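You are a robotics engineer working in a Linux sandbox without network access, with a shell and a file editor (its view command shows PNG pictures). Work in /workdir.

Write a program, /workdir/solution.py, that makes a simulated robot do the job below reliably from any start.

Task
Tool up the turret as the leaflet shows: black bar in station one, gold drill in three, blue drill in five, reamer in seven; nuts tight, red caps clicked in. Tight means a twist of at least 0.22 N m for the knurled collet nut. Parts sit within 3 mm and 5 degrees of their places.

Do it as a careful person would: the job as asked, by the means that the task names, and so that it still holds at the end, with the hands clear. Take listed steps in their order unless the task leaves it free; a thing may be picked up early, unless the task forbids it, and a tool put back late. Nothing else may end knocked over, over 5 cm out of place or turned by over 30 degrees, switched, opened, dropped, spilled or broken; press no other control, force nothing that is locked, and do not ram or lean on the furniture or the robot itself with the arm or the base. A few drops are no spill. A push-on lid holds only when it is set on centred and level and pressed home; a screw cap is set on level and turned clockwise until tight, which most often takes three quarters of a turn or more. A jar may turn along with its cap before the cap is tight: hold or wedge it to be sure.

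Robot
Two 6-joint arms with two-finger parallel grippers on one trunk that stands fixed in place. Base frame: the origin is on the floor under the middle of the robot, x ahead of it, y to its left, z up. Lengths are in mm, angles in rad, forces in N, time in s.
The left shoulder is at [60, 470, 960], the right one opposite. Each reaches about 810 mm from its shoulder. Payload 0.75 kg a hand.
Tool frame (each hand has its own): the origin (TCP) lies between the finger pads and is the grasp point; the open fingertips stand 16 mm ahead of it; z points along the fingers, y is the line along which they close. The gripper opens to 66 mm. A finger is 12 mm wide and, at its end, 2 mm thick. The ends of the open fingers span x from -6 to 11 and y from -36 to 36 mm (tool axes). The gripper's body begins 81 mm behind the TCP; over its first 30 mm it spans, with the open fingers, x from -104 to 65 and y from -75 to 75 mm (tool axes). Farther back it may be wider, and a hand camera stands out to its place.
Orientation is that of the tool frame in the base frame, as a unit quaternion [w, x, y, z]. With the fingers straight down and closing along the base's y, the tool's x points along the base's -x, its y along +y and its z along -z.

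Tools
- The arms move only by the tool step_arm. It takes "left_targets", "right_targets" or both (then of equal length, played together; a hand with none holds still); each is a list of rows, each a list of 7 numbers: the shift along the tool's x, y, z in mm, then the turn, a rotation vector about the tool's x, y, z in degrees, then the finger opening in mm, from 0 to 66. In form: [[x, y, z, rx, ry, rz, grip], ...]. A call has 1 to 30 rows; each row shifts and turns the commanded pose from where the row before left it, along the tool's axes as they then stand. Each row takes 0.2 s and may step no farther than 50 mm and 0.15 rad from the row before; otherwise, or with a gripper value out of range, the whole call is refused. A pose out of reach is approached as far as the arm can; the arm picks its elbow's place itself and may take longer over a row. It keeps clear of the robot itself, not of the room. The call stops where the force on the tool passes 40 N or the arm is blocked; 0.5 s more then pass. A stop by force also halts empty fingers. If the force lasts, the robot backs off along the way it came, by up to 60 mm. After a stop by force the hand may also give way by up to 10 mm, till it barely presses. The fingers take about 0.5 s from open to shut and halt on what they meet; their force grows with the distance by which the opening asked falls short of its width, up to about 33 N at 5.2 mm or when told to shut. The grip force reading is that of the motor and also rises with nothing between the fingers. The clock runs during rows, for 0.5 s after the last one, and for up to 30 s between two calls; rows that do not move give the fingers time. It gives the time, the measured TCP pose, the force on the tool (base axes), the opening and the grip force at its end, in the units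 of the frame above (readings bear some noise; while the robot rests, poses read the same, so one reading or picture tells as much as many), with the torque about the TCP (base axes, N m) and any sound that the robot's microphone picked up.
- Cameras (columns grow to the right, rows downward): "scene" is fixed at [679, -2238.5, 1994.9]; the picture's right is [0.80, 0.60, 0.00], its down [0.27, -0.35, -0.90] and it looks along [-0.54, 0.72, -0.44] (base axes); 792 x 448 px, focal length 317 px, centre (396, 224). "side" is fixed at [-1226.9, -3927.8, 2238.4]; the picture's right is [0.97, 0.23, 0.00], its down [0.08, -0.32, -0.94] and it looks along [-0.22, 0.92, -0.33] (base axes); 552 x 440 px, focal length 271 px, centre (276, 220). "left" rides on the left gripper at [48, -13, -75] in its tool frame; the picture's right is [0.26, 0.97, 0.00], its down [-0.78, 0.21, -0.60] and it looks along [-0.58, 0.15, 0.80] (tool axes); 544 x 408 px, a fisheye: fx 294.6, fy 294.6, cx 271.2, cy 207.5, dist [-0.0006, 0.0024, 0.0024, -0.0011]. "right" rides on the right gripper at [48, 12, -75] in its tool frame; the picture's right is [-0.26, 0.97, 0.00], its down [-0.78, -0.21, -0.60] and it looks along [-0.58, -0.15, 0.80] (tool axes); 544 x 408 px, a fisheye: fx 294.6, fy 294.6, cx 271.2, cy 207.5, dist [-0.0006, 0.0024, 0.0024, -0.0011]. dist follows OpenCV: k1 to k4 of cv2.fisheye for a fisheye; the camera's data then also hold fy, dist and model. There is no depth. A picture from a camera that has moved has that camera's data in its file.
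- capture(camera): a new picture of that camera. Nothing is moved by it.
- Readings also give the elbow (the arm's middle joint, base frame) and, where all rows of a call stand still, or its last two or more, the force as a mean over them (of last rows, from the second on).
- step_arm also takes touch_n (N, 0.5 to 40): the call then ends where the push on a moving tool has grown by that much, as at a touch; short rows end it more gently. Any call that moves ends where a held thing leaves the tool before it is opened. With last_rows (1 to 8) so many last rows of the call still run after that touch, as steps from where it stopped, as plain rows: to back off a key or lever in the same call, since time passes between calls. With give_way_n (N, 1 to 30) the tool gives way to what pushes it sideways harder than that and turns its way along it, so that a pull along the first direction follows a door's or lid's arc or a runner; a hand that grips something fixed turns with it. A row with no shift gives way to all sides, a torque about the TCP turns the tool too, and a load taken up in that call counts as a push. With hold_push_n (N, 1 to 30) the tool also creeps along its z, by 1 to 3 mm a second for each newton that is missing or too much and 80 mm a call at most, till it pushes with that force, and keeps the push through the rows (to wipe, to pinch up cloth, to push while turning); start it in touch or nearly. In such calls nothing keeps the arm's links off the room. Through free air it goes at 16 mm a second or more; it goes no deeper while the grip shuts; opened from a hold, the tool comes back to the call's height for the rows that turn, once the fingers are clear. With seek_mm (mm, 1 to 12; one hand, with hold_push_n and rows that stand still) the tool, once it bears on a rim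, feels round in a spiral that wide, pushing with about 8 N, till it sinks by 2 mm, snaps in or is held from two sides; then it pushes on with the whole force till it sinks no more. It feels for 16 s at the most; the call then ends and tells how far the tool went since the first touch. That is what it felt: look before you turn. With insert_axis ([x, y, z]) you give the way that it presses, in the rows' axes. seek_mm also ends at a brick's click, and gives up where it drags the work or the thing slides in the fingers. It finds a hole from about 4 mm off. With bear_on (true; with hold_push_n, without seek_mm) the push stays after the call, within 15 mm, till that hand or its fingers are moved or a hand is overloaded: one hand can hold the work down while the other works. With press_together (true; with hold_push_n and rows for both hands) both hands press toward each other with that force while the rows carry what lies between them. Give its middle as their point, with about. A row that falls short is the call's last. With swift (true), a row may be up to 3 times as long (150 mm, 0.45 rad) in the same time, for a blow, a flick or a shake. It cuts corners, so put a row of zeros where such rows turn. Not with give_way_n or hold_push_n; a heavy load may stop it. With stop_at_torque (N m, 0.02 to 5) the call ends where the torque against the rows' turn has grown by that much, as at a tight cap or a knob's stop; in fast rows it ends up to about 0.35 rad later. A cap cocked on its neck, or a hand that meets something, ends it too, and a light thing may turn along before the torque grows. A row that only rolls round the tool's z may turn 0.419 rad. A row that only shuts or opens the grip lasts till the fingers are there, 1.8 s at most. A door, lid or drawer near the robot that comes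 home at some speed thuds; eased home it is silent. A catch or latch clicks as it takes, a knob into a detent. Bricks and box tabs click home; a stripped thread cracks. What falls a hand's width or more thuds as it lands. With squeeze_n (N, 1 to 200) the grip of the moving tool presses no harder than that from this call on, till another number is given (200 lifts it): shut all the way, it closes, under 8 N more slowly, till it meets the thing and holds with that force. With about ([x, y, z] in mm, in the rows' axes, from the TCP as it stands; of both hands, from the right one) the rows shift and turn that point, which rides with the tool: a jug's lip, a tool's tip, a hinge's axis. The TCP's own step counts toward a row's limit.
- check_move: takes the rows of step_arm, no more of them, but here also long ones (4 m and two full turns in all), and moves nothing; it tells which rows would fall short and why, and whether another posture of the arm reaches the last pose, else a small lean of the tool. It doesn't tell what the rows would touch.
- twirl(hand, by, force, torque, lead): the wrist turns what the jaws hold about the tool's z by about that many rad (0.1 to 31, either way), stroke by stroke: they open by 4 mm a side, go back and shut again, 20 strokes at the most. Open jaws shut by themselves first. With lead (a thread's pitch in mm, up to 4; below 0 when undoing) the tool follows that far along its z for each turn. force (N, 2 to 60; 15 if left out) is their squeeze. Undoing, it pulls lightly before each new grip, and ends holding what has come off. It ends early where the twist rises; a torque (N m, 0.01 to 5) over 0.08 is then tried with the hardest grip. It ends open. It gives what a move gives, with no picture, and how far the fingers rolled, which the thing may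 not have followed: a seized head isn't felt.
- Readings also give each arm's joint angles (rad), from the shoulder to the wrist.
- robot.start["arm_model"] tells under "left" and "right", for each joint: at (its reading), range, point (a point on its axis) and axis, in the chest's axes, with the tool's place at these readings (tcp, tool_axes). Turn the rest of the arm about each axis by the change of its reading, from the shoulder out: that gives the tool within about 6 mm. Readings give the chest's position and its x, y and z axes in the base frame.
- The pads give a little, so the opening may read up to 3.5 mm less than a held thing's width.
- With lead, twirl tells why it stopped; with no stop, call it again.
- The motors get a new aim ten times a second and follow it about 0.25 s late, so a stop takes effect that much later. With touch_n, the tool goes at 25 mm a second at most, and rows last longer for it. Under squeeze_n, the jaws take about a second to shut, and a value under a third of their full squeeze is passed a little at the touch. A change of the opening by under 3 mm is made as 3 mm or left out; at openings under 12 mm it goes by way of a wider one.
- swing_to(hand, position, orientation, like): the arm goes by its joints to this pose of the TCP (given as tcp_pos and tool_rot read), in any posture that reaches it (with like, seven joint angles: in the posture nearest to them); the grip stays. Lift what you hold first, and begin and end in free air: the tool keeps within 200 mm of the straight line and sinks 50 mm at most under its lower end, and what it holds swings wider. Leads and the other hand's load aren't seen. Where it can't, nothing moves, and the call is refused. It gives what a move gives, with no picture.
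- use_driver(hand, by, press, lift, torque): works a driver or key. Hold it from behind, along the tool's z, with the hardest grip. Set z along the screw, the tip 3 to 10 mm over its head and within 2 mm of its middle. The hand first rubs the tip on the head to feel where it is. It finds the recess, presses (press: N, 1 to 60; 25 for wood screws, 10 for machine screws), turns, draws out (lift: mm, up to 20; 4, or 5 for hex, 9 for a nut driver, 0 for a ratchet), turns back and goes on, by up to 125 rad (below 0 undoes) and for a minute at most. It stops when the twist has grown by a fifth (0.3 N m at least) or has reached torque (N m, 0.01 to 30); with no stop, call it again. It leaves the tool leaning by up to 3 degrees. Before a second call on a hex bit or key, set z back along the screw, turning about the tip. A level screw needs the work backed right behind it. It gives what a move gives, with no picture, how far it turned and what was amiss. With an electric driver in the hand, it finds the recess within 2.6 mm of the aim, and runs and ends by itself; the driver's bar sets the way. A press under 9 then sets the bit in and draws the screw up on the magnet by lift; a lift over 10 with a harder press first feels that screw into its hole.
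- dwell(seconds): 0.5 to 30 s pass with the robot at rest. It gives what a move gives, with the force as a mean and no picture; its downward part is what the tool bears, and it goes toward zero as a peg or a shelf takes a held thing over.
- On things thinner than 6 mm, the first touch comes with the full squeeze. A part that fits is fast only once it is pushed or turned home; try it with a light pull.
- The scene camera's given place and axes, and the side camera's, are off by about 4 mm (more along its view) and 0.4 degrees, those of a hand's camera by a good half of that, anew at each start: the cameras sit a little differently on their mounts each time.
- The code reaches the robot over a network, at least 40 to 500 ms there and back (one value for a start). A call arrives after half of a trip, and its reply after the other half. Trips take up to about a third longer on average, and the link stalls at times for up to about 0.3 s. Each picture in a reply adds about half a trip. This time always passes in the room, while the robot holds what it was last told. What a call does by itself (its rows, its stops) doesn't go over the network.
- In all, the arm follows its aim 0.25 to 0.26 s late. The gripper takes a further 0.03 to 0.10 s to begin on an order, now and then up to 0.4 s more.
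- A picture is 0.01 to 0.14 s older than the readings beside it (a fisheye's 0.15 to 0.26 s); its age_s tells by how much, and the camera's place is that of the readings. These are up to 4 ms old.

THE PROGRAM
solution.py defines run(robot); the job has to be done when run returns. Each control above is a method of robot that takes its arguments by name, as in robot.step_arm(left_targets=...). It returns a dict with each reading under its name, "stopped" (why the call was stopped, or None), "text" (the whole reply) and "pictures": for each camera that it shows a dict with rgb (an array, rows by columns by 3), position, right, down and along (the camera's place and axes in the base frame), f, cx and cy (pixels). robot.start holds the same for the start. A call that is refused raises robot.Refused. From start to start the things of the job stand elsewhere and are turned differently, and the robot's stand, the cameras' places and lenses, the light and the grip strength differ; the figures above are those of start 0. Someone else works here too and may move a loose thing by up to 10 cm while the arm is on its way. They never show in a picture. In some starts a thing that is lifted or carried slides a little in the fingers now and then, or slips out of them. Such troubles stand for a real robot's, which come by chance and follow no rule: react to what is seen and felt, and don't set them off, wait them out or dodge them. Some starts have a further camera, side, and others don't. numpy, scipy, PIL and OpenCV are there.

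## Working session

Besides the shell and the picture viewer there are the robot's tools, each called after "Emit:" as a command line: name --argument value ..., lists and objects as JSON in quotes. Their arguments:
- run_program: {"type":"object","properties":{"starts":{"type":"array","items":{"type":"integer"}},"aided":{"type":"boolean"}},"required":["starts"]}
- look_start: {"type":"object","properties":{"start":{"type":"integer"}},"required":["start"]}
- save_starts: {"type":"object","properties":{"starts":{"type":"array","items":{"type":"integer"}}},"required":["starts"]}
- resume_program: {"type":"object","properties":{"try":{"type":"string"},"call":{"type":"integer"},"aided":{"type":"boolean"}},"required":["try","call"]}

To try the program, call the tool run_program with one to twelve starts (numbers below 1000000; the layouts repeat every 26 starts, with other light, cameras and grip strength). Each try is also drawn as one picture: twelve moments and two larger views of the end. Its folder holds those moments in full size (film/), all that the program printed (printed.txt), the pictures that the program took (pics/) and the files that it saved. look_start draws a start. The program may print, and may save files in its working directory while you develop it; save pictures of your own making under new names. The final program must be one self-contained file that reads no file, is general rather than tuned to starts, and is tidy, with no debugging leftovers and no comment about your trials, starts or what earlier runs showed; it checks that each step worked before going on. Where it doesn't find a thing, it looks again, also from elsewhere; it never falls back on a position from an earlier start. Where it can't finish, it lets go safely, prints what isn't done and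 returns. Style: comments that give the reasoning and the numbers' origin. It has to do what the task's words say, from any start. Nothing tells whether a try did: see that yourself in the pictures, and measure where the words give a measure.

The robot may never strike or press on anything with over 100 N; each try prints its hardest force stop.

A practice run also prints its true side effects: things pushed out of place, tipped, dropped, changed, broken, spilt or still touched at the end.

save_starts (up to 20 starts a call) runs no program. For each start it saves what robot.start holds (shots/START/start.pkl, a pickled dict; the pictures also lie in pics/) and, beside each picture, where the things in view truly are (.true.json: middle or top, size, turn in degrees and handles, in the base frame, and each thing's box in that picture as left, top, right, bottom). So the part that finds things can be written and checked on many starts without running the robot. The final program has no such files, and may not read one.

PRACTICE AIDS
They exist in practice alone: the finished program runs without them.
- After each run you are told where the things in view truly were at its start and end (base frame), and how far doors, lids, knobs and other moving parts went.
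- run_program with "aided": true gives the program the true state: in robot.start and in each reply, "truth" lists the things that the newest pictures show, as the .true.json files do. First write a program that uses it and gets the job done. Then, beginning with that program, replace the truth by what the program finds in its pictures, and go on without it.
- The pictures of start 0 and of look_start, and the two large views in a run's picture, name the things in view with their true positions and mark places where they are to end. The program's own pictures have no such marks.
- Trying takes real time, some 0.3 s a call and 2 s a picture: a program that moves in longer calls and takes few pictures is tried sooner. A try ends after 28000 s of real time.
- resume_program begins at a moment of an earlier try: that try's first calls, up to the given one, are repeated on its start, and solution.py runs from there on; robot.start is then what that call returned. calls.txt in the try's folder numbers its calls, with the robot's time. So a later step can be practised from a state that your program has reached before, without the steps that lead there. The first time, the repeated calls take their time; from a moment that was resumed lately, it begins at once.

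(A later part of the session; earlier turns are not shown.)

```bash
cd /workdir && cat src/h_eyes.py
```

```text
# ------------------------------------------------------------------------------------ looking
TABLE_HEIGHT = 740.0  # only to begin the search with; the pictures then give the true one
SEATED = np.diag(spread([0.8, 0.8, 0.4], 1.0) ** 2)
PRESENT = 0.33  # the least merit of a part that is looked for in one place only
PARKED = np.array([0.0, -0.55, 2.0, 0.0, 1.6, 0.0])


class Scout:
    """Takes pictures, and keeps the calibration and the list of parts up to date."""

    def __init__(self, rig):
        self.rig, self.calibration = rig, rig.calibration
        self.parts = []
        self.leaflet = Pose([190.0, 0, 0])  # until it is found: the hands keep high till then
        self.wood = {hand: None for hand in HANDS}
        self.calibrated = False
        self.looked_into = []  # the places from which a part has seemed to be gone

    @property
    def bench(self):
        return self.calibration.bench

    def solids(self, without=()):
        if not self.calibration.sightings:
            return []
        return room_solids(self.bench, self.leaflet) + [
            rod for part in self.parts if part.pose and part not in without for rod in part.solids()]

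    def travel(self, hand, goal, rest=0, without=()):
        self.rig.travel(hand, goal, self.solids(without), rest)

    def park(self, hand):
        if np.abs(self.rig.arms[hand].q - PARKED).max() > 0.1:
            self.travel(hand, PARKED)

    def fit_mount(self, view):
        """Finds from the fingers how the camera sits on the hand."""
        mount, edges = MOUNTS[view.hand], finger_edges(view.opening)
        view.mask_fingers(mount)
        doubt = np.diag(spread([2, 2, 3], 0.25) ** 2)
        fits = [fit_camera(view, mount, doubt, edges, (10, 6, 3, 2), mount.shifted(shift), masked=False)
                for shift in (np.zeros(3), *(2.5 * np.eye(3)), *(-2.5 * np.eye(3)))]
        mount, (information, _), agrees, _ = max(fits, key=lambda fit: fit[2])
        if agrees > 0.6:
            self.calibration.add_mount(view.hand, mount, information)

    def camera_from_turret(self, view):
        """A first pose for a camera that may be some degrees off, from the ring of stations."""
        calibration = self.calibration
        known = bool(calibration.sightings)
        found = find_turret(view, TURRET_TOP + (self.bench.p[2] if known else TABLE_HEIGHT))
        if found is None:
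            return None
        pixels, numbers, middle = found
        if not known:
            calibration.put_bench(middle - UP * TURRET_TOP)
        expected, doubt = calibration.predict(view.hand, view.q)
        points, prior, camera = self.bench(np.array([station(n) for n in numbers])), np.linalg.inv(doubt), expected
        for _ in range(8):
            seen = view.project(points, camera)
            J = np.stack([(view.project(points, camera.nudged(1e-4 * e)) - seen).ravel() / 1e-4 for e in np.eye(6)], 1)
            pull = J.T @ (pixels - seen).ravel() + prior @ camera.step_to(expected)
            camera = camera.nudged(np.linalg.solve(J.T @ J + prior, pull))
        return camera

    def look(self, hand):
        """Takes a picture and works out where the camera truly was."""
        calibration, view = self.calibration, self.rig.picture(hand)
        count = sum(sighting[0] == hand for sighting in calibration.sightings)
        if count < 3:
            self.fit_mount(view)
        mount = calibration.mounts[hand]
        view.mask_fingers(mount)
        view.place(calibration.predict(hand, view.q)[0], mount)
        start = self.camera_from_turret(view) if count < 3 else view.camera
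        if start is None:
            return view
        view.place(start, mount)
        expected, doubt = calibration.predict(hand, view.q)
        load = self.rig.arms[hand].load
        held = load.solids(view.tool @ load.grasp) if load else []
        view.blockers = [Balls("other arm", self.rig.balls(OTHER[hand]))]
        parts = [rod for part in self.parts if part.pose for rod in part.solids()]
        edges = visible_fixture_edges(view, self.bench, parts + held + view.blockers)
        if len(edges) >= 40:
            camera, evidence, agrees, _ = fit_camera(view, expected, doubt, edges,
                                                     (8, 6, 4, 3, 2) if count < 6 else (5, 3, 2), start)
            if agrees > 0.45:
                calibration.add(hand, view.q, camera, *evidence)
                view.place(camera, mount)
                view.anchored = True
        view.backdrop = Backdrop(view, self.bench, room_solids(self.bench, self.leaflet) + held, self.wood[hand])
        self.wood[hand] = view.backdrop.wood
        return view

    def for_arm(self, view, pose):
        """A pose seen in a view, as the arm's readings would have it: what they are still off by drops out."""
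        return self.calibration.tool(view.hand, view.q) @ view.tool.inv() @ pose

    def viewpoint(self, hand, target, distance, towards, lean):
        """The posture from which the target is seen clear of the fingers, if the arm has one."""
        mount, R = self.calibration.mounts[hand], aimed(towards, lean)
        sight = R @ mount.R @ unit([0.0, -0.27, 1.0])  # above the fingertips in the picture
        q = self.calibration.joints(hand, Pose(target - distance * sight - R @ mount.p, R))
        return q if usable(hand, q) else None

    def look_at(self, hand, target, distance, swing=0.0, leans=range(8, 70, 8)):
        """A picture of the target with the first of the leans that the arm can manage; None if there is none."""
        towards, solids = heading(target - SHOULDER[hand]) + MIRROR[hand] * swing, self.solids()
        for lean in leans:
            q = self.viewpoint(hand, target, distance, towards, lean * DEG)
            if q is not None and strain(q) < 3 and clearance(self.rig.balls(hand, q), solids) > 25:
                self.travel(hand, q, rest=1)
                return self.look(hand)
        return None

    def find_bench(self):
        """Looks for the turret from high up, then calibrates each arm on it from all round."""
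        for hand in HANDS:
            self.park(hand)
        for hand in HANDS:
            for x, y in ((480, 0), (480, -200), (400, 150), (620, -100)):
                guess = self.bench.p if self.calibration.sightings else np.array([x, MIRROR[hand] * y, TABLE_HEIGHT])
                view = self.look_at(hand, guess + UP * TURRET_TOP, 370, y / 1000, (12, 20, 28, 36))
                if view and view.anchored:
                    break
            else:
                raise Trouble("the turret was not found")
            for distance, swing, lean in ((330, -45, 15), (310, 40, 15), (300, 0, 45), (280, -70, 10), (280, 20, 0)):
                for share in (1.0, 0.5):
                    if self.look_at(hand, self.bench(UP * TURRET_TOP), distance, share * swing * DEG, range(lean, 50, 8)):
                        break
            self.park(hand)
        self.calibrated = True

    def survey(self, distance, swing):
        """Pictures of the whole table top, each place in three or more."""
        views = []
        for hand in HANDS:
            self.park(OTHER[hand])
            for row, y in enumerate((460, 280, 100)):
                for x in (-155, 20, 190)[::(-1) ** row]:
                    target = self.bench([x, -MIRROR[hand] * y, 0])
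                    views.append(self.look_at(hand, target, distance, swing))
        return [view for view in views if view]

    def close_ups(self, target):
        """Pictures of a place from three sides, each from as near as the handier arm can get."""
        hand = min(HANDS, key=lambda hand: norm(target - SHOULDER[hand]))
        self.park(OTHER[hand])
        views = [next(filter(None, (self.look_at(hand, target, distance, swing) for distance in (190, 240, 300))), None)
                 for swing in (-0.8, 0.0, 0.8)]
        return [view for view in views if view]

    def round_turret(self):
        """Pictures of the turret from all the sides that the arms can see it from."""
        views = []
        for hand in HANDS:
            self.park(OTHER[hand])
            for swing in (-0.7, 0.0, 0.7):
                views.append(self.look_at(hand, self.bench(UP * 110), 290, swing, (40, 32, 24, 48, 16)))
        return [view for view in views if view]

    def find_leaflet(self, views):
        for view in views:
            view.backdrop = Backdrop(view, self.bench, fixture_solids(self.bench), self.wood[view.hand])
        self.leaflet = leaflet_place(views, self.bench)

    def find_loose(self, views, slots, effort):
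        """Finds the parts that are missing from the list; slots are the poses that tools may stand in."""
        for view in views:
            view.backdrop = Backdrop(view, self.bench, self.solids(), self.wood[view.hand])
        for fit in find_tools([kind for kind in self.missing() if kind in TOOLS], slots, views, self.solids()):
            self.parts.append(Part(fit.kind, fit.pose))
        search = Search(self.missing(), views, self.bench, self.solids())
        for fit in itertools.chain(search.standing(), search.fallen(effort, self.close_ups)):
            self.parts.append(Part(fit.kind, fit.pose))

    def missing(self):
        kinds = list(KIT)
        for part in self.parts:
            kinds.remove(part.kind)
        return kinds

    def refit(self, part, views, doubt):
        """Fits a part where it is believed to be."""
        return Fit(part.kind, part.pose, doubt, views, self.solids([part]), (7, 4, 3, 2))

    def is_gone(self, part, views):
        """Whether the views show that a part is no longer in its seat."""
        near = views_of(part.middle, views, self.solids([part]))
        fit = near and self.refit(part, near, SEATED)
        # Something unknown may hide it in some of the views, so a single good one is enough.
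        return fit and fit.count > 80 and fit.merit < 0.2 and all(self.refit(part, [view], SEATED).merit < SURE for view in near)

    def confirm(self, part, views):
        """Makes sure that a loose part is where it was, and sharpens its pose."""
        kind, solids = part.kind, self.solids([part])
        fit, turned = (fit_at_rest(kind, pose, views, self.bench, solids) for pose in (part.pose, kind.end_for_end(part.pose)))
        if fit.merit < PRESENT:
            raise Trouble(f"the {kind.name} is not where it was")
        if kind.stands and credit(turned) > credit(fit) + 0.05:
            part.pose = turned.pose
            raise Surprise(f"the {kind.name} is the other way round")
        part.pose = fit.pose

    def check_unmoved(self, view):
        """Someone else may have moved a part: where it stood, the view then shows the bare bench."""
        for part in self.parts:
            if part.step or not part.pose or any(norm(part.middle - spot) < 10 for spot in self.looked_into):
                continue
            core = part.pose(part.kind.core)
            bare = sample(view.backdrop.evidence, view.project(core) / 2, cv2.INTER_NEAREST) < 0
            if bare.mean() > 0.7 and (bare & ~hidden(self.solids([part]), view.camera.p, core)).mean() > 0.7:
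                # Steel on a steel rack looks bare too, but there its colour is still right.
                fit = self.refit(part, [view], STANDING)
                if fit.agrees < PRESENT and fit.coloured < 0.3:
                    self.looked_into.append(part.middle)
                    raise Trouble(f"a {part.kind.name} has been moved")
```

```bash
cd /workdir && cat src/i_plan.py
```

```text
# ---------------------------------------------------------------------------- choosing a grasp
BACK_OFF = 42.0  # from this far back along the fingers the hand has the part in view and is clear
LEG_COST = 7.0  # what setting a part down on the way and taking it anew counts against a plan


class Hold:
    """A way to hold a part: the hand, its lean against the part's axis and the height gripped.

    pad is the point of the tool that is put on the axis, 6 mm short of the fingertips as a rule.
    cost is what speaks against the hold wherever it is used.
    """

    def __init__(self, hand, lean, height, depth=10.0, cost=0.0):
        self.hand, self.lean, self.height, self.cost = hand, lean, height, cost
        self.pad = np.array([3.5, 0.0, depth])
        self.key = (hand, round(lean, 3), round(height, 1), round(depth, 1))

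    @staticmethod
    def of(hand, grasp):
        """The hold that a part has with this pose in the tool."""
        axis = grasp.R[:, 2]
        height = (np.array([3.5, 0.0, 10.0]) - grasp.p) @ axis
        hold = Hold(hand, math.atan2(-axis[0], -axis[2]), height)
        hold.pad = grasp(UP * height)
        return hold

    def suits(self, kind):
        """Whether the pads lie on the part, and the rest of the hand is clear of it."""
        origin = Pose(np.zeros(3))
        # Beyond the part's end, only pads that point down its side get hold of it.
        if self.height > kind.length - 1.5 and abs(self.lean) > (55 if self.height > kind.length else 95) * DEG:
            return False
        own = placed(hand_balls(self.hand, grip_width(kind, self.height) + 2), self.tool(origin, 0.0))
        return clearance(own, kind.rods(origin)) > -1.5

    def tool(self, pose, spin):
        """The tool's pose on a part, coming at it from the side that spin gives."""
        R = aimed(spin, self.lean)
        return pose @ Pose(UP * self.height - R @ self.pad, R)


class Mouth:
    """A narrow place on a part's way down: where its foot is then, and the part, if any, that forms it."""

    def __init__(self, point, part=None, guides=True):
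        self.point, self.part = point, part
        self.guides = guides  # whether it leads the part on to its seat


def lift_to_clear(kind, pose, solids):
    """How far the part has to go up to be well clear of all round it; the arm sags by up to 10 mm."""
    balls = placed(kind.balls, pose)
    return 12.0 + next((up for up in range(10, 130, 5) if clearance(balls + [0, 0, up, 0], solids, 9.0) >= 9.0), 130)


class Site:
    """A place where a part rests or is to rest, and the mouth, if any, that it has to pass to get there."""

    def __init__(self, kind, pose, solids, mouth=None, limit=math.inf, cost=0.0):
        # A turned part looks the same from all sides. With its x axis in the upright plane, the
        # spins 0 and pi are those at which the fingers close level.
        self.pose = Pose(pose.p, along(pose.R[:, 2]))
        self.kind, self.solids, self.mouth = kind, solids, mouth
        self.cost = cost  # what speaks against the place itself
        self.limit = limit  # the most that a hold and the way to come at the site with it may cost
        self.holds = holds_of(kind)  # those that the part may be taken with, best first
        self.options = {}

    @cached_property
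    def lift(self):
        return lift_to_clear(self.kind, self.pose, self.solids)

    def nearby(self, reach):
        return [solid for solid in self.solids if norm(solid.centre - self.pose.p) < solid.reach + reach]


def backed_off(tool, distance=BACK_OFF, steep=False):
    """The tool drawn back along the fingers or, if steep, straight up."""
    return tool.shifted(distance * (UP if steep else -tool.R[:, 2]))


def grip_width(kind, height):
    """The widest that the part is under pads at that height."""
    return 2 * max(kind.radius_at(z) for z in np.clip(height + np.array([-3, 0, 3]), 0, kind.length))


def jaw_rooms(kind, height):
    """Openings for coming at a part: with 8 mm to spare on each side, or less where it is crowded."""
    return [min(OPEN, grip_width(kind, height) + spare) for spare in (16, 8, 5)]


def ill_repute(rig, hold, site):
    """What speaks against a hold where one much like it has gone wrong."""
    return 5.0 * sum(norm(place - site.pose.p) < 8 and other.hand == hold.hand and abs(other.height - hold.height) < 3
                     and abs(other.lean - hold.lean) < 15 * DEG for place, other in rig.setbacks)


class Approach:
    """How a hand comes at a site: from which side, and with the jaws how far open.

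    With something close behind the hand, it comes and goes steeply, not along the fingers.
    """

    def __init__(self, cost, spin, opening, steep):
        self.cost, self.spin, self.opening, self.steep = cost, spin, opening, steep


def postures_for(rig, hand, poses):
    """The postures for poses that follow each other, or None if the arm cannot take them all."""
    postures = []
    for pose in poses:
        q = rig.calibration.joints(hand, pose)
        if not usable(hand, q) or (postures and np.abs(q - postures[0]).max() > 0.9):
            return None
        postures.append(q)
    return postures


def best_approach(rig, hold, site):
    """The best way to come at a site with this hold, or None."""
    if hold.key in site.options:
        return site.options[hold.key]
    hand, reachable = hold.hand, []
    outward = unit(site.pose.p - SHOULDER[hand])
    for spin in np.arange(0, 360, 5 if site.mouth or abs(site.pose.R[2, 2]) < 0.8 else 10) * DEG:
        tool = hold.tool(site.pose, spin)
        if tool.R[2, 2] > 0.05 or abs(tool.R[2, 1]) > 0.55 or tool.R[:, 2] @ outward < -0.55:
            continue
        for steep in (False, True):
            postures = postures_for(rig, hand, [tool, tool.shifted(UP * site.lift), backed_off(tool, steep=steep)])
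            if not postures:
                break
            effort = site.cost + max(strain(q, site.kind.mass) for q in postures) + 4 * abs(tool.R[2, 1]) + 3 * steep
            reachable.append((effort, spin, steep, tool, postures[0]))
    best, limit, solids = None, site.limit - hold.cost, site.nearby(330)
    for effort, spin, steep, tool, q in sorted(reachable, key=lambda option: option[0]):
        for rank, opening in enumerate(jaw_rooms(site.kind, hold.height)):
            cost, own = effort + 4 * rank + ill_repute(rig, hold, site), hand_balls(hand, opening)
            if cost >= limit or clearance(placed(own, tool), solids, 1.0) < 0.5:
                continue
            # The fingertips end just over what the part stands on; the room to the sides is what counts.
            rising = [placed(own, tool.shifted(UP * up)) for up in (6, site.lift / 2, site.lift)]
            leaving = [placed(own, backed_off(tool, distance, steep)) for distance in (BACK_OFF / 2, BACK_OFF)]
            gap = clearance(np.vstack(rising + leaving + [link_balls(links(hand, q)[1])]), solids, 7.0)
            cost += 2.5 * (7.0 - gap)
            if gap > 1.0 and cost < limit and not (steep and clearance(np.vstack(leaving), site.kind.rods(site.pose)) < 1):
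                best, limit = Approach(cost, spin, opening, steep), cost
    site.options[hold.key] = best
    return best


class Leg:
    """One carry: a hold that suits both the site it starts from and the one it ends at."""

    def __init__(self, cost, hold, source, target, taking):
        self.cost, self.hold, self.source, self.target, self.taking = cost, hold, source, target, taking


@lru_cache(maxsize=None)
def holds_of(kind):
    """All holds, best first.

    At a lean of about 30 degrees the camera sees both the part's foot and the hole under it. The
    grip by the very tips is for thin things that lie flat.
    """
    holds = [Hold(hand, lean * DEG, height, depth, abs(lean - 30) * 3 * DEG + 4 * (lean < 10) + 2 * rank + 5 * (depth > 10))
             for lean in range(-150, 151, 10) for rank, height in enumerate(kind.grips) for hand in HANDS
             for depth in ((10.0, 13.2) if kind in TOOLS and not rank else (10.0,))]
    return sorted((hold for hold in holds if hold.suits(kind)), key=lambda hold: hold.cost)


def makeshift(rig, site):
    """The site with holds anywhere along the part and from any side: enough to get it out into the open."""
    kind = site.kind
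    holds = [Hold(hand, lean * DEG, height, depth, 8 + abs(height - kind.balance) / 8 + max(abs(abs(lean) - 90) - 40, 0) / 10)
             for height in np.linspace(3, kind.length - 3, min(12, round(kind.length / 5))) if kind.radius_at(height) > 5
             for lean in range(-170, 181, 10) for depth in (10.0, 13.2) for hand in HANDS]
    holds = [hold for hold in holds if best_approach(rig, hold, site) and hold.suits(kind)]
    holds.sort(key=lambda hold: hold.cost + site.options[hold.key].cost)
    site.holds = sorted(holds[:60], key=lambda hold: hold.cost)
    return site


def best_leg(rig, source, target, limit=math.inf):
    """The best single carry between two sites that costs less than the limit, or None."""
    best = None
    for hold in target.holds if target.mouth else source.holds:
        if hold.cost >= limit:
            break
        # The site that has been asked about more often has the answer at hand.
        first, second = sorted((source, target), key=lambda site: -len(site.options))
        one = best_approach(rig, hold, first)
        two = one and hold.cost + one.cost < limit and best_approach(rig, hold, second)
        if two and hold.cost + one.cost + two.cost < limit:
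            limit = hold.cost + one.cost + two.cost
            best = Leg(limit, hold, source, target, source.options[hold.key])
    return best


def free_places(bench, solids, room, lying):
    """Level places with that much room round them, well apart, those nearest to both arms first."""
    points = bench(ground_grid(np.arange(-180, 200, 10.0), np.arange(-540, 541, 10.0))).reshape(-1, 3)
    level = level_under(points, bench)
    points[:, 2] += level
    ring = np.array([flat(a) for a in np.arange(8) * math.pi / 4])
    good = (level_under(points[:, None] + 24 * ring, bench) == level[:, None]).all(1) & (level < (1 if lying else 50))
    for _, _, holes, radius in RACKS.values():
        for hole in holes:
            good &= np.linalg.norm((points - bench([*hole, 0]))[:, :2], axis=1) > radius + 22
    for solid in solids:
        for height in (12.0, 45.0):
            under = isinstance(solid, Prism) and solid.name in ("table", *RACKS)
            good &= (solid.distance(points + UP * height) > room) | (under and solid.high <= level)
    points, places = points[good], []
    while len(points):
        farthest = np.max([np.linalg.norm(points - shoulder, axis=1) for shoulder in SHOULDER.values()], 0)
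        places.append(points[farthest.argmin()])
        points = points[np.linalg.norm(points - places[-1], axis=1) > 75]
    return places


def standing_rests(kind, bench, solids, slots):
    """Sites where the part can be stood on the way; a slender one needs a slot (mouth and depth) for that."""
    if not kind.stands:
        sites = [Site(kind, Pose(mouth.point - UP * depth), solids, mouth) for mouth, depth in slots]
        return [site for site in sites if clearance(np.array([[*(site.mouth.point + 12 * UP), 1]]), solids) > 1]
    return [Site(kind, Pose(place), solids) for place in free_places(bench, solids, kind.radius + 20, False)[:10]]


def lying_rests(kind, bench, solids):
    """Sites where the part can be laid on the way; it may roll a little there, so they had best be far from the edges."""
    return [Site(kind, kind.resting(kind.lying_axis(a * DEG), place), solids, cost=max(110 - edge_room(bench, place), 0) / 8)
            for place in free_places(bench, solids, kind.length / 2 + 22, True)[:12] for a in range(0, 360, 30)]


def taking_cost(rig, site):
    """What speaks against the best way to take a part from the site."""
    least = math.inf
    for hold in site.holds:
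        approach = hold.cost < least and best_approach(rig, hold, site)
        least = min(least, hold.cost + approach.cost) if approach else least
    return least


def first_leg(rig, source, target, slots, limit=math.inf):
    """The cost of the best way from source to target, and its first carry; or None.

    Where no one hold suits both sites, the part is set down on the way: upright to change hands,
    lying to be turned round or over.
    """
    kind, bench = source.kind, rig.calibration.bench
    leg = best_leg(rig, source, target, limit)
    best = leg and (leg.cost, leg)

    def bound():
        return best[0] if best else limit

    if bound() < LEG_COST + 2 or taking_cost(rig, source) > bound():
        return best
    standing = standing_rests(kind, bench, source.solids, slots)
    onward = {site: best_leg(rig, site, target, bound() - LEG_COST) for site in standing}
    for site in standing:
        leg = onward[site] and best_leg(rig, source, site, bound() - LEG_COST - onward[site].cost)
        if leg:
            best = leg.cost + LEG_COST + onward[site].cost, leg
    if bound() < 25 or angle_between(source.pose.R[:, 2], UP) < 30 * DEG:
        return best
    standing = sorted((site for site in standing if onward[site]), key=lambda site: onward[site].cost)[:3]
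    for site in lying_rests(kind, bench, source.solids):
        leg = best_leg(rig, source, site, bound() - LEG_COST - 2)
        for end, rest in [(target, 0.0)] + [(via, LEG_COST + onward[via].cost) for via in standing] if leg else []:
            second = best_leg(rig, site, end, bound() - LEG_COST - leg.cost - rest)
            if second:
                best = leg.cost + LEG_COST + second.cost + rest, leg
    return best


DIP = 18.0  # how deep a tool goes into the bore of a part that it drags


def best_drag(rig, leg, source, limit):
    """The best place that a straight drag can bring the part to; None if taking it there costs more than the limit.

    The leg brings the tool from its slot into the part; afterwards the tool will be back there.
    """
    kind, pose, hand, best = source.kind, source.pose, leg.hold.hand, None
    later = source.solids + leg.source.kind.rods(leg.source.pose)
    tool = leg.hold.tool(leg.target.pose, leg.target.options[leg.hold.key].spin)
    balls = np.vstack([placed(hand_balls(hand, 12), tool), placed(kind.balls, pose.shifted(8 * UP))])
    room = clearance(balls, source.solids, 7.0) - 1
    for towards in np.arange(24) * 15 * DEG:
        for way in range(10, 161, 10):
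            shift = way * flat(towards)
            if (way / 100 > limit or clearance(balls + [*shift, 0], source.solids, room) < room
                    or not usable(hand, rig.calibration.joints(hand, tool.shifted(shift)))):
                break
            cost = math.inf if way % 30 else way / 100 + taking_cost(rig, Site(kind, pose.shifted(shift), later))
            if cost < limit:
                limit, best = cost, pose.p + shift
    return best


def shoving_hand(rig, site, way, distance):
    """How shut fingers can push the part that far: what speaks against it, the hand and its first pose; or None."""
    kind, best = site.kind, None
    rods, solids = kind.rods(site.pose), site.nearby(distance + 330)
    # Low down the push does not tip it; the fingertips keep 4 mm over the table.
    tip = site.pose(UP * kind.balance) * [1, 1, 0] + UP * (kind.lowest(site.pose)[2] + 4)
    for hand, towards, lean in itertools.product(HANDS, np.arange(24) * 15 * DEG, np.arange(0, 41, 10) * DEG):
        R, own = aimed(heading(way) + towards, lean), hand_balls(hand, 0)
        poses = (Pose(tip - back * way - R @ (TIP_BACK + TIP_FRONT) / 2, R) for back in range(10, 90, 2))
        first = next((tool for tool in poses if clearance(placed(own, tool), rods) > 6), None)
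        postures = first and postures_for(rig, hand, [first, first.shifted(UP * BACK_OFF), first.shifted(way * distance)])
        if postures:
            swept = [first.shifted(UP * up) for up in (20, BACK_OFF)] + [first.shifted(way * d) for d in range(0, distance + 11, 10)]
            gap = clearance(np.vstack([placed(own, tool.shifted(3 * UP)) for tool in swept]), solids, 6.0)
            # The fingers' broad side is less apt to slip past.
            cost = max(map(strain, postures)) + 2 * (6.0 - gap) + 4 * abs(math.cos(towards))
            if gap > 0.5 and (best is None or cost < best[0]):
                best = cost, hand, first
    return best


def best_shove(rig, site):
    """The best push over the table to where the part can be taken: the hand, its first pose and its shift; or None."""
    kind, pose, best, limit = site.kind, site.pose, None, math.inf
    body = placed(kind.balls, pose.shifted(4 * UP))
    # It may rub along a wall.
    room = clearance(body, site.solids, 0.0) - 2.5
    for towards in np.arange(24) * 15 * DEG:
        way = rig.calibration.bench.R @ flat(towards)
        # Pushed along its axis it slides and stops; pushed across, it rolls on.
        rolling = 15 * abs(cross(way, pose.R[:, 2])[2])
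        for distance in range(10, 301, 10):
            end = pose.shifted(way * distance)
            if (rolling + distance / 25 > limit or clearance(body + [*(way * distance), 0], site.solids, room) < room
                    or edge_room(rig.calibration.bench, end.p) < 70):
                break
            cost = math.inf if distance % 30 else rolling + distance / 25 + taking_cost(rig, Site(kind, end, site.solids))
            shoving = cost < limit and shoving_hand(rig, site, way, distance)
            if shoving and cost + shoving[0] < limit:
                limit, best = cost + shoving[0], (*shoving[1:], way * (distance + 10))
    return best
```

```bash
cd /workdir && cat src/j_hands.py
```

```text
# --------------------------------------------------------------------------- handling the parts
LOOKING_HEIGHT = 18.0  # with the foot this far over a mouth, the camera sees both
ENTRY_TRIES = 4


def giving(hand, q, point):
    """How the joints give when a point of the tool is pushed straight up, for each mm that it rises."""
    lever = jacobian(hand, q, forward(hand, q)(point))[2]
    way = lever * [1, 1, 1, 3, 3, 3]  # the wrist's joints are about three times as soft
    return way / (way @ lever)


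def close_on(rig, kind, hold, tool, steep=False):
    """Comes in from the backed-off pose and shuts the fingers on the part."""
    hand = hold.hand
    # Each move starts from where the last one truly ended, so short ones keep to the line.
    for distance in (28, 12):
        rig.glide(hand, backed_off(tool, distance, steep), rest=1)
    rig.settle(hand, tool, hold.pad, (1.0, 1.2), 4)
    rig.set_grip(hand, 0)
    # The pads give by up to 3.5 mm.
    if not -4.5 < rig.arms[hand].opening - grip_width(kind, hold.height) < 2.5:
        raise Trouble(f"the fingers did not close on the {kind.name}")


def let_go(rig, hand, opening, steep=False):
    """Opens and backs off."""
    rig.relax(hand)
    rig.set_grip(hand, opening)
    rig.arms[hand].load = None
    tool = rig.tool(hand)
    for distance in (12, 26, BACK_OFF) if steep else (12, BACK_OFF):
        rig.glide(hand, backed_off(tool, distance, steep), rest=1)


def shove(scout, part, hand, first, shift):
    """Comes down behind a part with the fingers shut, and pushes it along."""
    rig = scout.rig
    scout.park(OTHER[hand])
    rig.set_grip(hand, 0)
    scout.travel(hand, rig.calibration.joints(hand, backed_off(first, steep=True)), rest=2)
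    first = scout.for_arm(scout.look(hand), first)
    for height in (28, 14, 5, 0):
        rig.glide(hand, backed_off(first, height, steep=True), rest=1)
    # Short steps keep to the line and give the part no speed. The last one goes back, to get off it.
    shares = np.linspace(0, 1, math.ceil(norm(shift) / 8))
    for share in (*shares[1:], shares[-2]):
        rig.glide(hand, first.shifted(share * shift), rest=1)
    part.pose = part.pose.shifted(shift)
    let_go(rig, hand, 0, steep=True)
    rig.set_grip(hand, OPEN)


class Carry:
    """One part in one hand, from taking it to letting it go."""

    def __init__(self, scout, part, hold):
        self.scout, self.rig, self.part, self.hold = scout, scout.rig, part, hold
        self.hand, self.arm, self.kind = hold.hand, scout.rig.arms[hold.hand], part.kind
        self.view = None  # the newest one; it tells what the arm's readings are off by hereabouts
        self.site = self.approach = None
        self.clicks = self.rig.clicks

    @property
    def clicked(self):
        return self.rig.clicks > self.clicks

    @property
    def holds(self):
        return self.arm.opening > self.kind.radius_at(0) / 2

    def take(self, site, approach):
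        scout, rig, part, hand, hold = self.scout, self.rig, self.part, self.hand, self.hold
        scout.park(OTHER[hand])
        rig.attempt, self.approach = [(site.pose.p, hold)], approach
        views = [scout.look_at(hand, part.middle, 250)]
        if views[0]:
            scout.check_unmoved(views[0])
        rig.set_grip(hand, approach.opening)
        ready = backed_off(hold.tool(site.pose, approach.spin), steep=approach.steep)
        scout.travel(hand, rig.calibration.joints(hand, ready), rest=2)
        self.view = scout.look(hand)
        scout.check_unmoved(self.view)
        scout.confirm(part, [view for view in views + [self.view] if view])
        moved = Pose(part.pose.p, turn_onto(site.pose.R[:, 2], part.pose.R[:, 2]) @ site.pose.R)
        close_on(rig, self.kind, hold, scout.for_arm(self.view, hold.tool(moved, approach.spin)), approach.steep)
        # Shutting has centred the part between the fingers and squared it to them.
        grasp = rig.tool(hand).inv() @ scout.for_arm(self.view, part.pose)
        axis, pad = grasp.R[:, 2], grasp(UP * hold.height)
        part.grasp = grasp.turned(turn_onto(axis, axis * [1, 0, 1]), pad).shifted(-pad * [0, 1, 0])
        part.pose, self.arm.load = None, part
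        self.rise(site.lift)
        self.look()

    def rise(self, height):
        """Goes straight up.

        Where the part lags, by its weight or because it binds, the next step is led the way that the
        joints give. The pull is then straight up, and does not cock the part in its hole.
        """
        rig, hand = self.rig, self.hand
        start, risen, lag = rig.tool(hand), 0.0, 0.0
        for _ in range(round(height / 8) + 6):
            if risen > height - 3:
                return
            up = min(risen + (8 if lag or risen < 4 else 16), height)
            path = rig.line(hand, rig.tool(hand), start.shifted(UP * (up - lag)))
            rig.follow(hand, [q + lag * giving(hand, q, self.hold.pad) for q in path])
            risen = rig.tool(hand).p[2] - start.p[2]
            lag = min(up - risen, 8.0) if up - risen > 4 else 0.0
        raise Trouble(f"the {self.kind.name} does not come up")

    def look(self):
        """Takes a picture and finds how the part sits in the fingers."""
        part = self.part
        view = self.view = self.scout.look(self.hand)
        if not self.holds:
            raise Trouble(f"the {self.kind.name} has left the fingers")
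        pose, solids = view.tool @ part.grasp, self.scout.solids()
        R = np.kron(np.eye(2), view.tool.R)
        # Between the pads it can slide and pivot, but hardly leave their middle plane.
        doubt = R @ np.diag(spread([1.5, 0.5, 1.5], [1.5, 3, 1.5]) ** 2) @ R.T
        fit = Fit(self.kind, pose, doubt, [view], solids, (8, 5, 3, 2))
        if fit.agrees < 0.5:
            pad, axis = view.tool(self.hold.pad), pose.R[:, 2]
            slid = [pose.shifted(slide * axis).turned(turn(view.tool.R[:, 1] * pivot * DEG), pad)
                    for slide in range(-15, 16, 5) for pivot in range(-32, 33, 8)]
            best = max((Fit(self.kind, start, 4 * doubt, [view], solids, (8, 5, 3, 2)) for start in slid),
                       key=lambda other: other.agrees)
            fit = best if best.agrees > max(0.45, fit.agrees + 0.12) else fit
        if fit.agrees > 0.35:
            part.grasp = view.tool.inv() @ fit.pose
        view.blockers += part.solids(view.tool @ part.grasp)
        return fit

    def tool_for(self, foot):
        """The tool's pose that has the part's foot there and its axis as the site wants it."""
        grasp, R = self.part.grasp, self.hold.tool(self.site.pose, self.approach.spin).R
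        R = turn_onto(R @ grasp.R[:, 2], self.site.pose.R[:, 2]) @ R
        return self.scout.for_arm(self.view, Pose(foot - R @ grasp.p, R))

    def foot(self):
        """Where the part's foot is by the arm's readings."""
        return self.scout.for_arm(self.view, Pose(np.zeros(3))).inv()(self.rig.tool(self.hand)(self.part.grasp.p))

    def bring_over(self, site, approach):
        held = Hold.of(self.hand, self.part.grasp)
        self.site, self.approach, self.rig.attempt = site, approach, [(site.pose.p, self.hold)]
        if abs(held.lean - self.hold.lean) > 5 * DEG or abs(held.height - self.hold.height) > 4:
            self.hold, self.approach = held, best_approach(self.rig, held, site)
            if self.approach is None:
                raise Trouble(f"the {self.kind.name} has shifted too far in the fingers")
        over = self.tool_for(site.pose.p + UP * site.lift)
        self.scout.travel(self.hand, self.rig.calibration.joints(self.hand, over), rest=1)

    def put(self, site, approach):
        """Brings the part to the site and lets it go there."""
        self.bring_over(site, approach)
        if site.mouth:
            self.insert(site.mouth, site.pose.p)
        else:
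            self.set_down(site.pose.p)
        self.part.pose = site.pose
        let_go(self.rig, self.hand, self.approach.opening, self.approach.steep)

    def set_down(self, foot, mouth=None):
        self.hover(foot)
        self.feel_down(self.find_mouth(mouth, foot), 0.0, 0)
        self.lower(foot[2])

    def insert(self, mouth, foot):
        """Gets the part through the mouth and down to its seat."""
        # Pushing would only cock a part that binds. From 10 mm in, its weight takes it home once it is let go.
        slides = mouth.guides and self.kind is not CAP
        rim, near_enough = 0.0, mouth.point[2] - foot[2] - 10 if slides else 6.0
        for attempt in range(ENTRY_TRIES):
            self.hover(mouth.point)
            point = self.find_mouth(mouth, mouth.point)
            # A picture tells least along the line of sight. If the foot has come to bear higher or
            # lower than the rim should be, then that is how far off it is along that line.
            sight = point - self.view.camera.p
            point = point + sight / sight[2] * rim * (attempt % 2)
            entered = self.feel_down(point, 5.0, 12)
            if entered:
                if mouth.guides:
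                    self.lower(foot[2], near_enough if slides else 2.5)
                else:
                    self.set_down(foot, mouth)
                if self.kind is CAP and self.foot()[2] < foot[2] + 9:
                    self.click_in()
                if self.clicked or self.foot()[2] < foot[2] + near_enough:
                    return
            rim = 0.0 if entered else float(np.clip(self.foot()[2] - mouth.point[2], -5, 5))
            self.rig.relax(self.hand)
            self.rise(max(mouth.point[2] + 8 - self.foot()[2], 8))
        raise Trouble(f"the {self.kind.name} does not go in")

    def put_away(self, slots):
        """Sets the part down wherever that is easiest with the hold that it has."""
        bench, solids = self.scout.bench, self.scout.solids()
        self.rig.relax(self.hand)
        self.rise(lift_to_clear(self.kind, self.rig.tool(self.hand) @ self.part.grasp, solids))
        self.look()
        self.hold = Hold.of(self.hand, self.part.grasp)
        for sites in (standing_rests(self.kind, bench, solids, slots), lying_rests(self.kind, bench, solids)):
            sites = [site for site in sites if best_approach(self.rig, self.hold, site)]
            if sites:
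                site = min(sites, key=lambda other: other.options[self.hold.key].cost)
                return self.put(site, site.options[self.hold.key])
        raise Trouble(f"there is no place for the {self.kind.name}")

    def find_mouth(self, mouth, point):
        """Where a point on a mouth's axis truly is: the part that forms it has some play in its own seat."""
        if mouth is None or mouth.part is None:
            return point
        fit = self.scout.refit(mouth.part, [self.view], SEATED)
        return (fit.pose @ mouth.part.pose.inv())(point) if fit.agrees > PRESENT else point

    def hover(self, point):
        """Brings the foot to where the camera sees both it and the point below, and looks."""
        self.rig.relax(self.hand)
        goal = point + UP * LOOKING_HEIGHT
        # Short moves keep to the line. The last one goes down, as will all that follow.
        for up in np.arange(max(self.foot()[2] - goal[2] - 14, 10), 7, -14):
            self.rig.glide(self.hand, self.tool_for(goal + UP * up), rest=1)
        self.rig.glide(self.hand, self.tool_for(goal), rest=1)
        axis = self.part.grasp.R[:, 2]
        self.look()
        if angle_between(axis, self.part.grasp.R[:, 2]) > 1.5 * DEG:
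            self.rig.glide(self.hand, self.tool_for(goal), rest=1)

    def sink(self, move):
        """A step down. As long as the foot follows, it bears on nothing, and the command has no lead."""
        before = self.foot()[2]
        self.rig.shift(self.hand, move)
        if self.foot()[2] < before + min(0.5 * move[2], -1.2):
            self.arm.aim = None

    def feel_down(self, point, depth, rubs):
        """Steers the foot down to a point and tells whether it got that much deeper.

        The joints stick and slip, so the foot comes down about a millimetre off, which is what the
        chamfers only just catch. Where it lands on the rim, it is rubbed round there with some 4 N,
        in a spiral that slowly widens to meet what the picture had wrong.
        """
        rubbed = 0
        for _ in range(rubs + 24):
            foot, lead = self.foot(), self.arm.lead
            if foot[2] < point[2] - depth + 1:
                return True
            bears = lead[2] < (-8 if foot[2] < point[2] + 3 else -16)
            rubbed += bears
            if rubbed > rubs or norm(lead[:2]) > 10:
                break
            aim = point + 0.55 * math.sqrt(max(rubbed - 3, 0)) * flat(2.4 * rubbed)
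            down = 0.0 if bears else np.clip((foot[2] - point[2]) / 3, 2.5, 5)
            self.sink(np.r_[(0.8 if bears else 0.5) * (aim - foot)[:2], -down])
        return False

    def drag(self, other, end):
        """Dips the held tool into the bore of a loose part and draws that along to the end place."""
        top = UP * other.kind.length
        # Rubbing on the rim would only push the part about, so each try comes down afresh.
        for attempt in range(16):
            self.hover(other.pose(top))
            fit = self.scout.refit(other, [self.view], STANDING)
            other.pose = fit.pose if fit.agrees > PRESENT else other.pose
            if self.feel_down(other.pose(top) + 0.5 * math.sqrt(attempt) * flat(2.4 * attempt), DIP, 0):
                break
        else:
            raise Trouble(f"the {self.kind.name} does not go into the {other.kind.name}")
        self.rig.relax(self.hand)
        for place in np.linspace(other.pose.p, end, math.ceil(norm(end - other.pose.p) / 12) + 1)[1:]:
            self.rig.glide(self.hand, self.tool_for(place + top - UP * DIP), rest=1)
        other.pose = Pose(self.foot() * [1, 1, 0] + UP * end[2])
        self.rise(DIP + 15)

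    def lower(self, level, within=2.5):
        """Goes on down till the part bears on something, as a rule with its foot within so much of that level."""
        for _ in range(24):
            left, lead = self.foot()[2] - level, -self.arm.lead[2]
            # Short of its level, a lead alone may be the friction of a stretched arm.
            stuck = lead > 26 or (lead > 12 and self.arm.force[2] > 14)
            if stuck or (left < within and lead > 5) or left < -10:
                return
            self.sink(-UP * np.clip(left - lead, 3, 10))

    def click_in(self):
        """Presses till the cap snaps in. The soft joints give the 15 to 20 N when led 10 to 30 mm deeper."""
        for _ in range(10):
            if self.clicked or norm(self.arm.force) > 36:
                return
            hand, q, foot = self.hand, self.arm.q, self.part.grasp.p
            self.rig.shift(hand, -4 * jacobian(hand, q, forward(hand, q)(foot))[:3] @ giving(hand, q, foot))


# ------------------------------------------------------------------------------------ the nuts
PITCH, THREAD_LENGTH = 1.5, 6.0  # the nut comes down by this much in a turn, and in all
NUT_GRIP, NUT_OPENING = 15.0, 56.0
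SPIN_STEP = 10 * DEG
# A lead of the soft first joint pushes the nut sideways with a steady 13 to 17 N (much more counts as a
# blocked arm). The holder's shank then bears with 3.5 times that on its bore; with friction of 0.55 at a
# radius of 10 mm, and with its weight, it holds 0.35 N m or more. Leaning the hand that way adds to it.
WEDGING_LEAD, WEDGING_LEAN = 0.115, 4 * DEG
TIGHT, WRIST_FRICTION = 0.22, 0.15  # N m; the latter is what the hand reads when it turns a loose nut


def stances(rig, hold, site):
    """For each spin round the nut: what speaks against holding it so, and the posture; or None."""
    own, solids, found = hand_balls(hold.hand, NUT_OPENING), site.nearby(330), []
    for spin in np.arange(36) * SPIN_STEP:
        tool = hold.tool(site.pose, spin)
        postures = postures_for(rig, hold.hand, [tool, backed_off(tool)])
        gap = -1.0
        if postures:
            swept = [placed(own, backed_off(tool, distance)) for distance in (0, BACK_OFF / 2, BACK_OFF)]
            gap = clearance(np.vstack(swept + [link_balls(links(hold.hand, postures[0])[1])]), solids, 7.0)
        found.append((ill_repute(rig, hold, site) + strain(postures[0]) + 2.5 * (7.0 - gap), postures[0]) if gap > 1.5 else None)
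    return found


def strokes(rig, site, lengths):
    """The clockwise strokes, of so many steps, that there is room for: their cost, hold, first spin and angle."""
    for hold in (Hold(hand, lean * DEG, NUT_GRIP) for hand in HANDS for lean in range(0, 71, 10)):
        found = stances(rig, hold, site)
        for length in lengths:
            for first in range(36):
                arc = [found[(first - k) % 36] for k in range(length + 1)]
                if all(arc) and all(np.abs(a[1] - b[1]).max() < 0.5 for a, b in zip(arc, arc[1:])):
                    yield max(cost for cost, _ in arc), hold, first * SPIN_STEP, length * SPIN_STEP


class Spanner:
    """One hand that turns a nut, stroke by stroke."""

    def __init__(self, scout, nut, seat, lengths, drawback):
        """Picks the best stroke; drawback tells from its hand, first spin and angle what else speaks against one."""
        options = strokes(scout.rig, Site(NUT, seat, scout.solids([nut])), lengths)
        best = min(options, key=lambda option: option[0] + drawback(option[1].hand, *option[2:]), default=None)
        if best is None:
            raise Trouble("there is no room to turn the nut")
        _, self.hold, self.spin, self.stroke = best
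        self.scout, self.rig, self.nut, self.hand = scout, scout.rig, nut, self.hold.hand
        self.arm, self.view = self.rig.arms[self.hand], None
        self.side = 0  # that to which it wedges the holder: 1 is the left as seen from the shoulder
        self.rig.attempt = [(seat.p, self.hold)]

    def tool(self, turned, sunk=0.0):
        """The tool's pose when it has turned so far through a stroke."""
        tool = self.hold.tool(Pose(self.nut.pose.p - UP * sunk), self.spin - turned)
        return self.scout.for_arm(self.view, tool) if self.view else tool

    def arrive(self):
        self.scout.park(OTHER[self.hand])
        self.rig.set_grip(self.hand, NUT_OPENING)
        self.scout.travel(self.hand, self.rig.calibration.joints(self.hand, backed_off(self.tool(0.0))), rest=2)
        self.view = self.scout.look(self.hand)
        close_on(self.rig, NUT, self.hold, self.tool(0.0))

    def posture(self, turned, sunk):
        tool, inward = self.tool(turned, sunk), flat(heading(SHOULDER[self.hand] - self.nut.pose.p))
        tool = tool.turned(turn(inward * self.side * WEDGING_LEAN), tool(self.hold.pad))
        return self.rig.calibration.joints(self.hand, tool) + MIRROR[self.hand] * self.side * WEDGING_LEAD * np.eye(6)[0]

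    def swing(self, first, last, sunk=(0.0, 0.0)):
        count = max(1, math.ceil(abs(last - first) / (7 * DEG)))
        path = [self.posture(*stage) for stage in np.linspace((first, sunk[0]), (last, sunk[1]), count + 1)[1:]]
        if any(map(beyond_reserve, path)):
            raise Trouble(f"the {self.hand} arm cannot swing round the nut")
        self.rig.follow(self.hand, path, rest=1, pressing=bool(self.side))

    def grip_anew(self, sunk=0.0):
        """Opens at the end of a stroke, swings back and shuts again."""
        self.rig.set_grip(self.hand, NUT_OPENING)
        self.swing(self.stroke, 0.0, (sunk, sunk))
        self.rig.settle(self.hand, self.tool(0.0, sunk), self.hold.pad, (1.2, 1.2), 3)
        self.rig.set_grip(self.hand, 0)

    def twist(self):
        """The clockwise twist on the nut, in N m."""
        lever = (self.rig.tool(self.hand).p - self.nut.pose.p) / 1000
        return (self.arm.moment + cross(lever, self.arm.force))[2] - WRIST_FRICTION

    def wedged_stroke(self, side):
        """A stroke with the holder wedged in its bore; returns the greatest twist."""
        self.side, twists, angles = side, [], np.linspace(0.0, self.stroke, 11)
        self.swing(0.0, 0.0)
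        for first, last in zip(angles, angles[1:]):
            self.swing(first, last)
            twists.append(self.twist())
        self.side = 0
        self.swing(self.stroke, self.stroke)
        return max(twists)


def run_down(scout, nut, seat):
    """Turns the nut down its thread; returns pictures of it afterwards."""
    # Each stroke is one more chance to jog the nut, so few long ones are better.
    spanner = Spanner(scout, nut, seat, (3, 5, 8, 12, 18, 24), lambda hand, spin, stroke: 2 * math.pi / stroke)
    hand, stroke, left = spanner.hand, spanner.stroke, max(nut.pose.p[2] - seat.p[2], 0.0)
    spanner.arrive()
    # The holder is dragged along by up to a tenth of each stroke.
    count = math.ceil(1.1 * left / PITCH * 2 * math.pi / stroke) + 1
    sunk = np.minimum(np.arange(count + 1) * PITCH * stroke / (2 * math.pi), left)
    for k in range(count):
        if k:
            spanner.grip_anew(sunk[k])
        # Bearing down a little lets the thread take.
        spanner.swing(0.0, stroke, (sunk[k] + 1.0, sunk[k + 1] + 1.5))
    let_go(scout.rig, hand, NUT_OPENING)
    # From above, its height is hard to tell.
    views = [scout.look(hand), scout.look_at(hand, nut.middle, 230, leans=(40, 32, 48, 24, 16))]
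    return [view for view in views if view]


def tighten(scout, nut, seat):
    """Turns the nut till it has been felt tight in four strokes.

    Left alone, the holder turns along at 0.1 N m, and a second hand cannot always reach it. So it
    is wedged, to either side in turn: the push then adds to the twist read as often as it takes away.
    """
    def askew(hand, spin, stroke):
        # The push should bear on a pad, and not draw the nut out from between the fingers.
        return 40 * math.sin(spin - stroke / 2 - heading(seat.p - SHOULDER[hand])) ** 2

    spanner, firm = Spanner(scout, nut, seat, (3,), askew), 0
    spanner.arrive()
    for k in range(24):
        firm += spanner.wedged_stroke((-1) ** k) > TIGHT + 0.03
        if firm == 4:
            return let_go(scout.rig, spanner.hand, NUT_OPENING)
        spanner.grip_anew()
    raise Trouble("the nut does not get tight")
```

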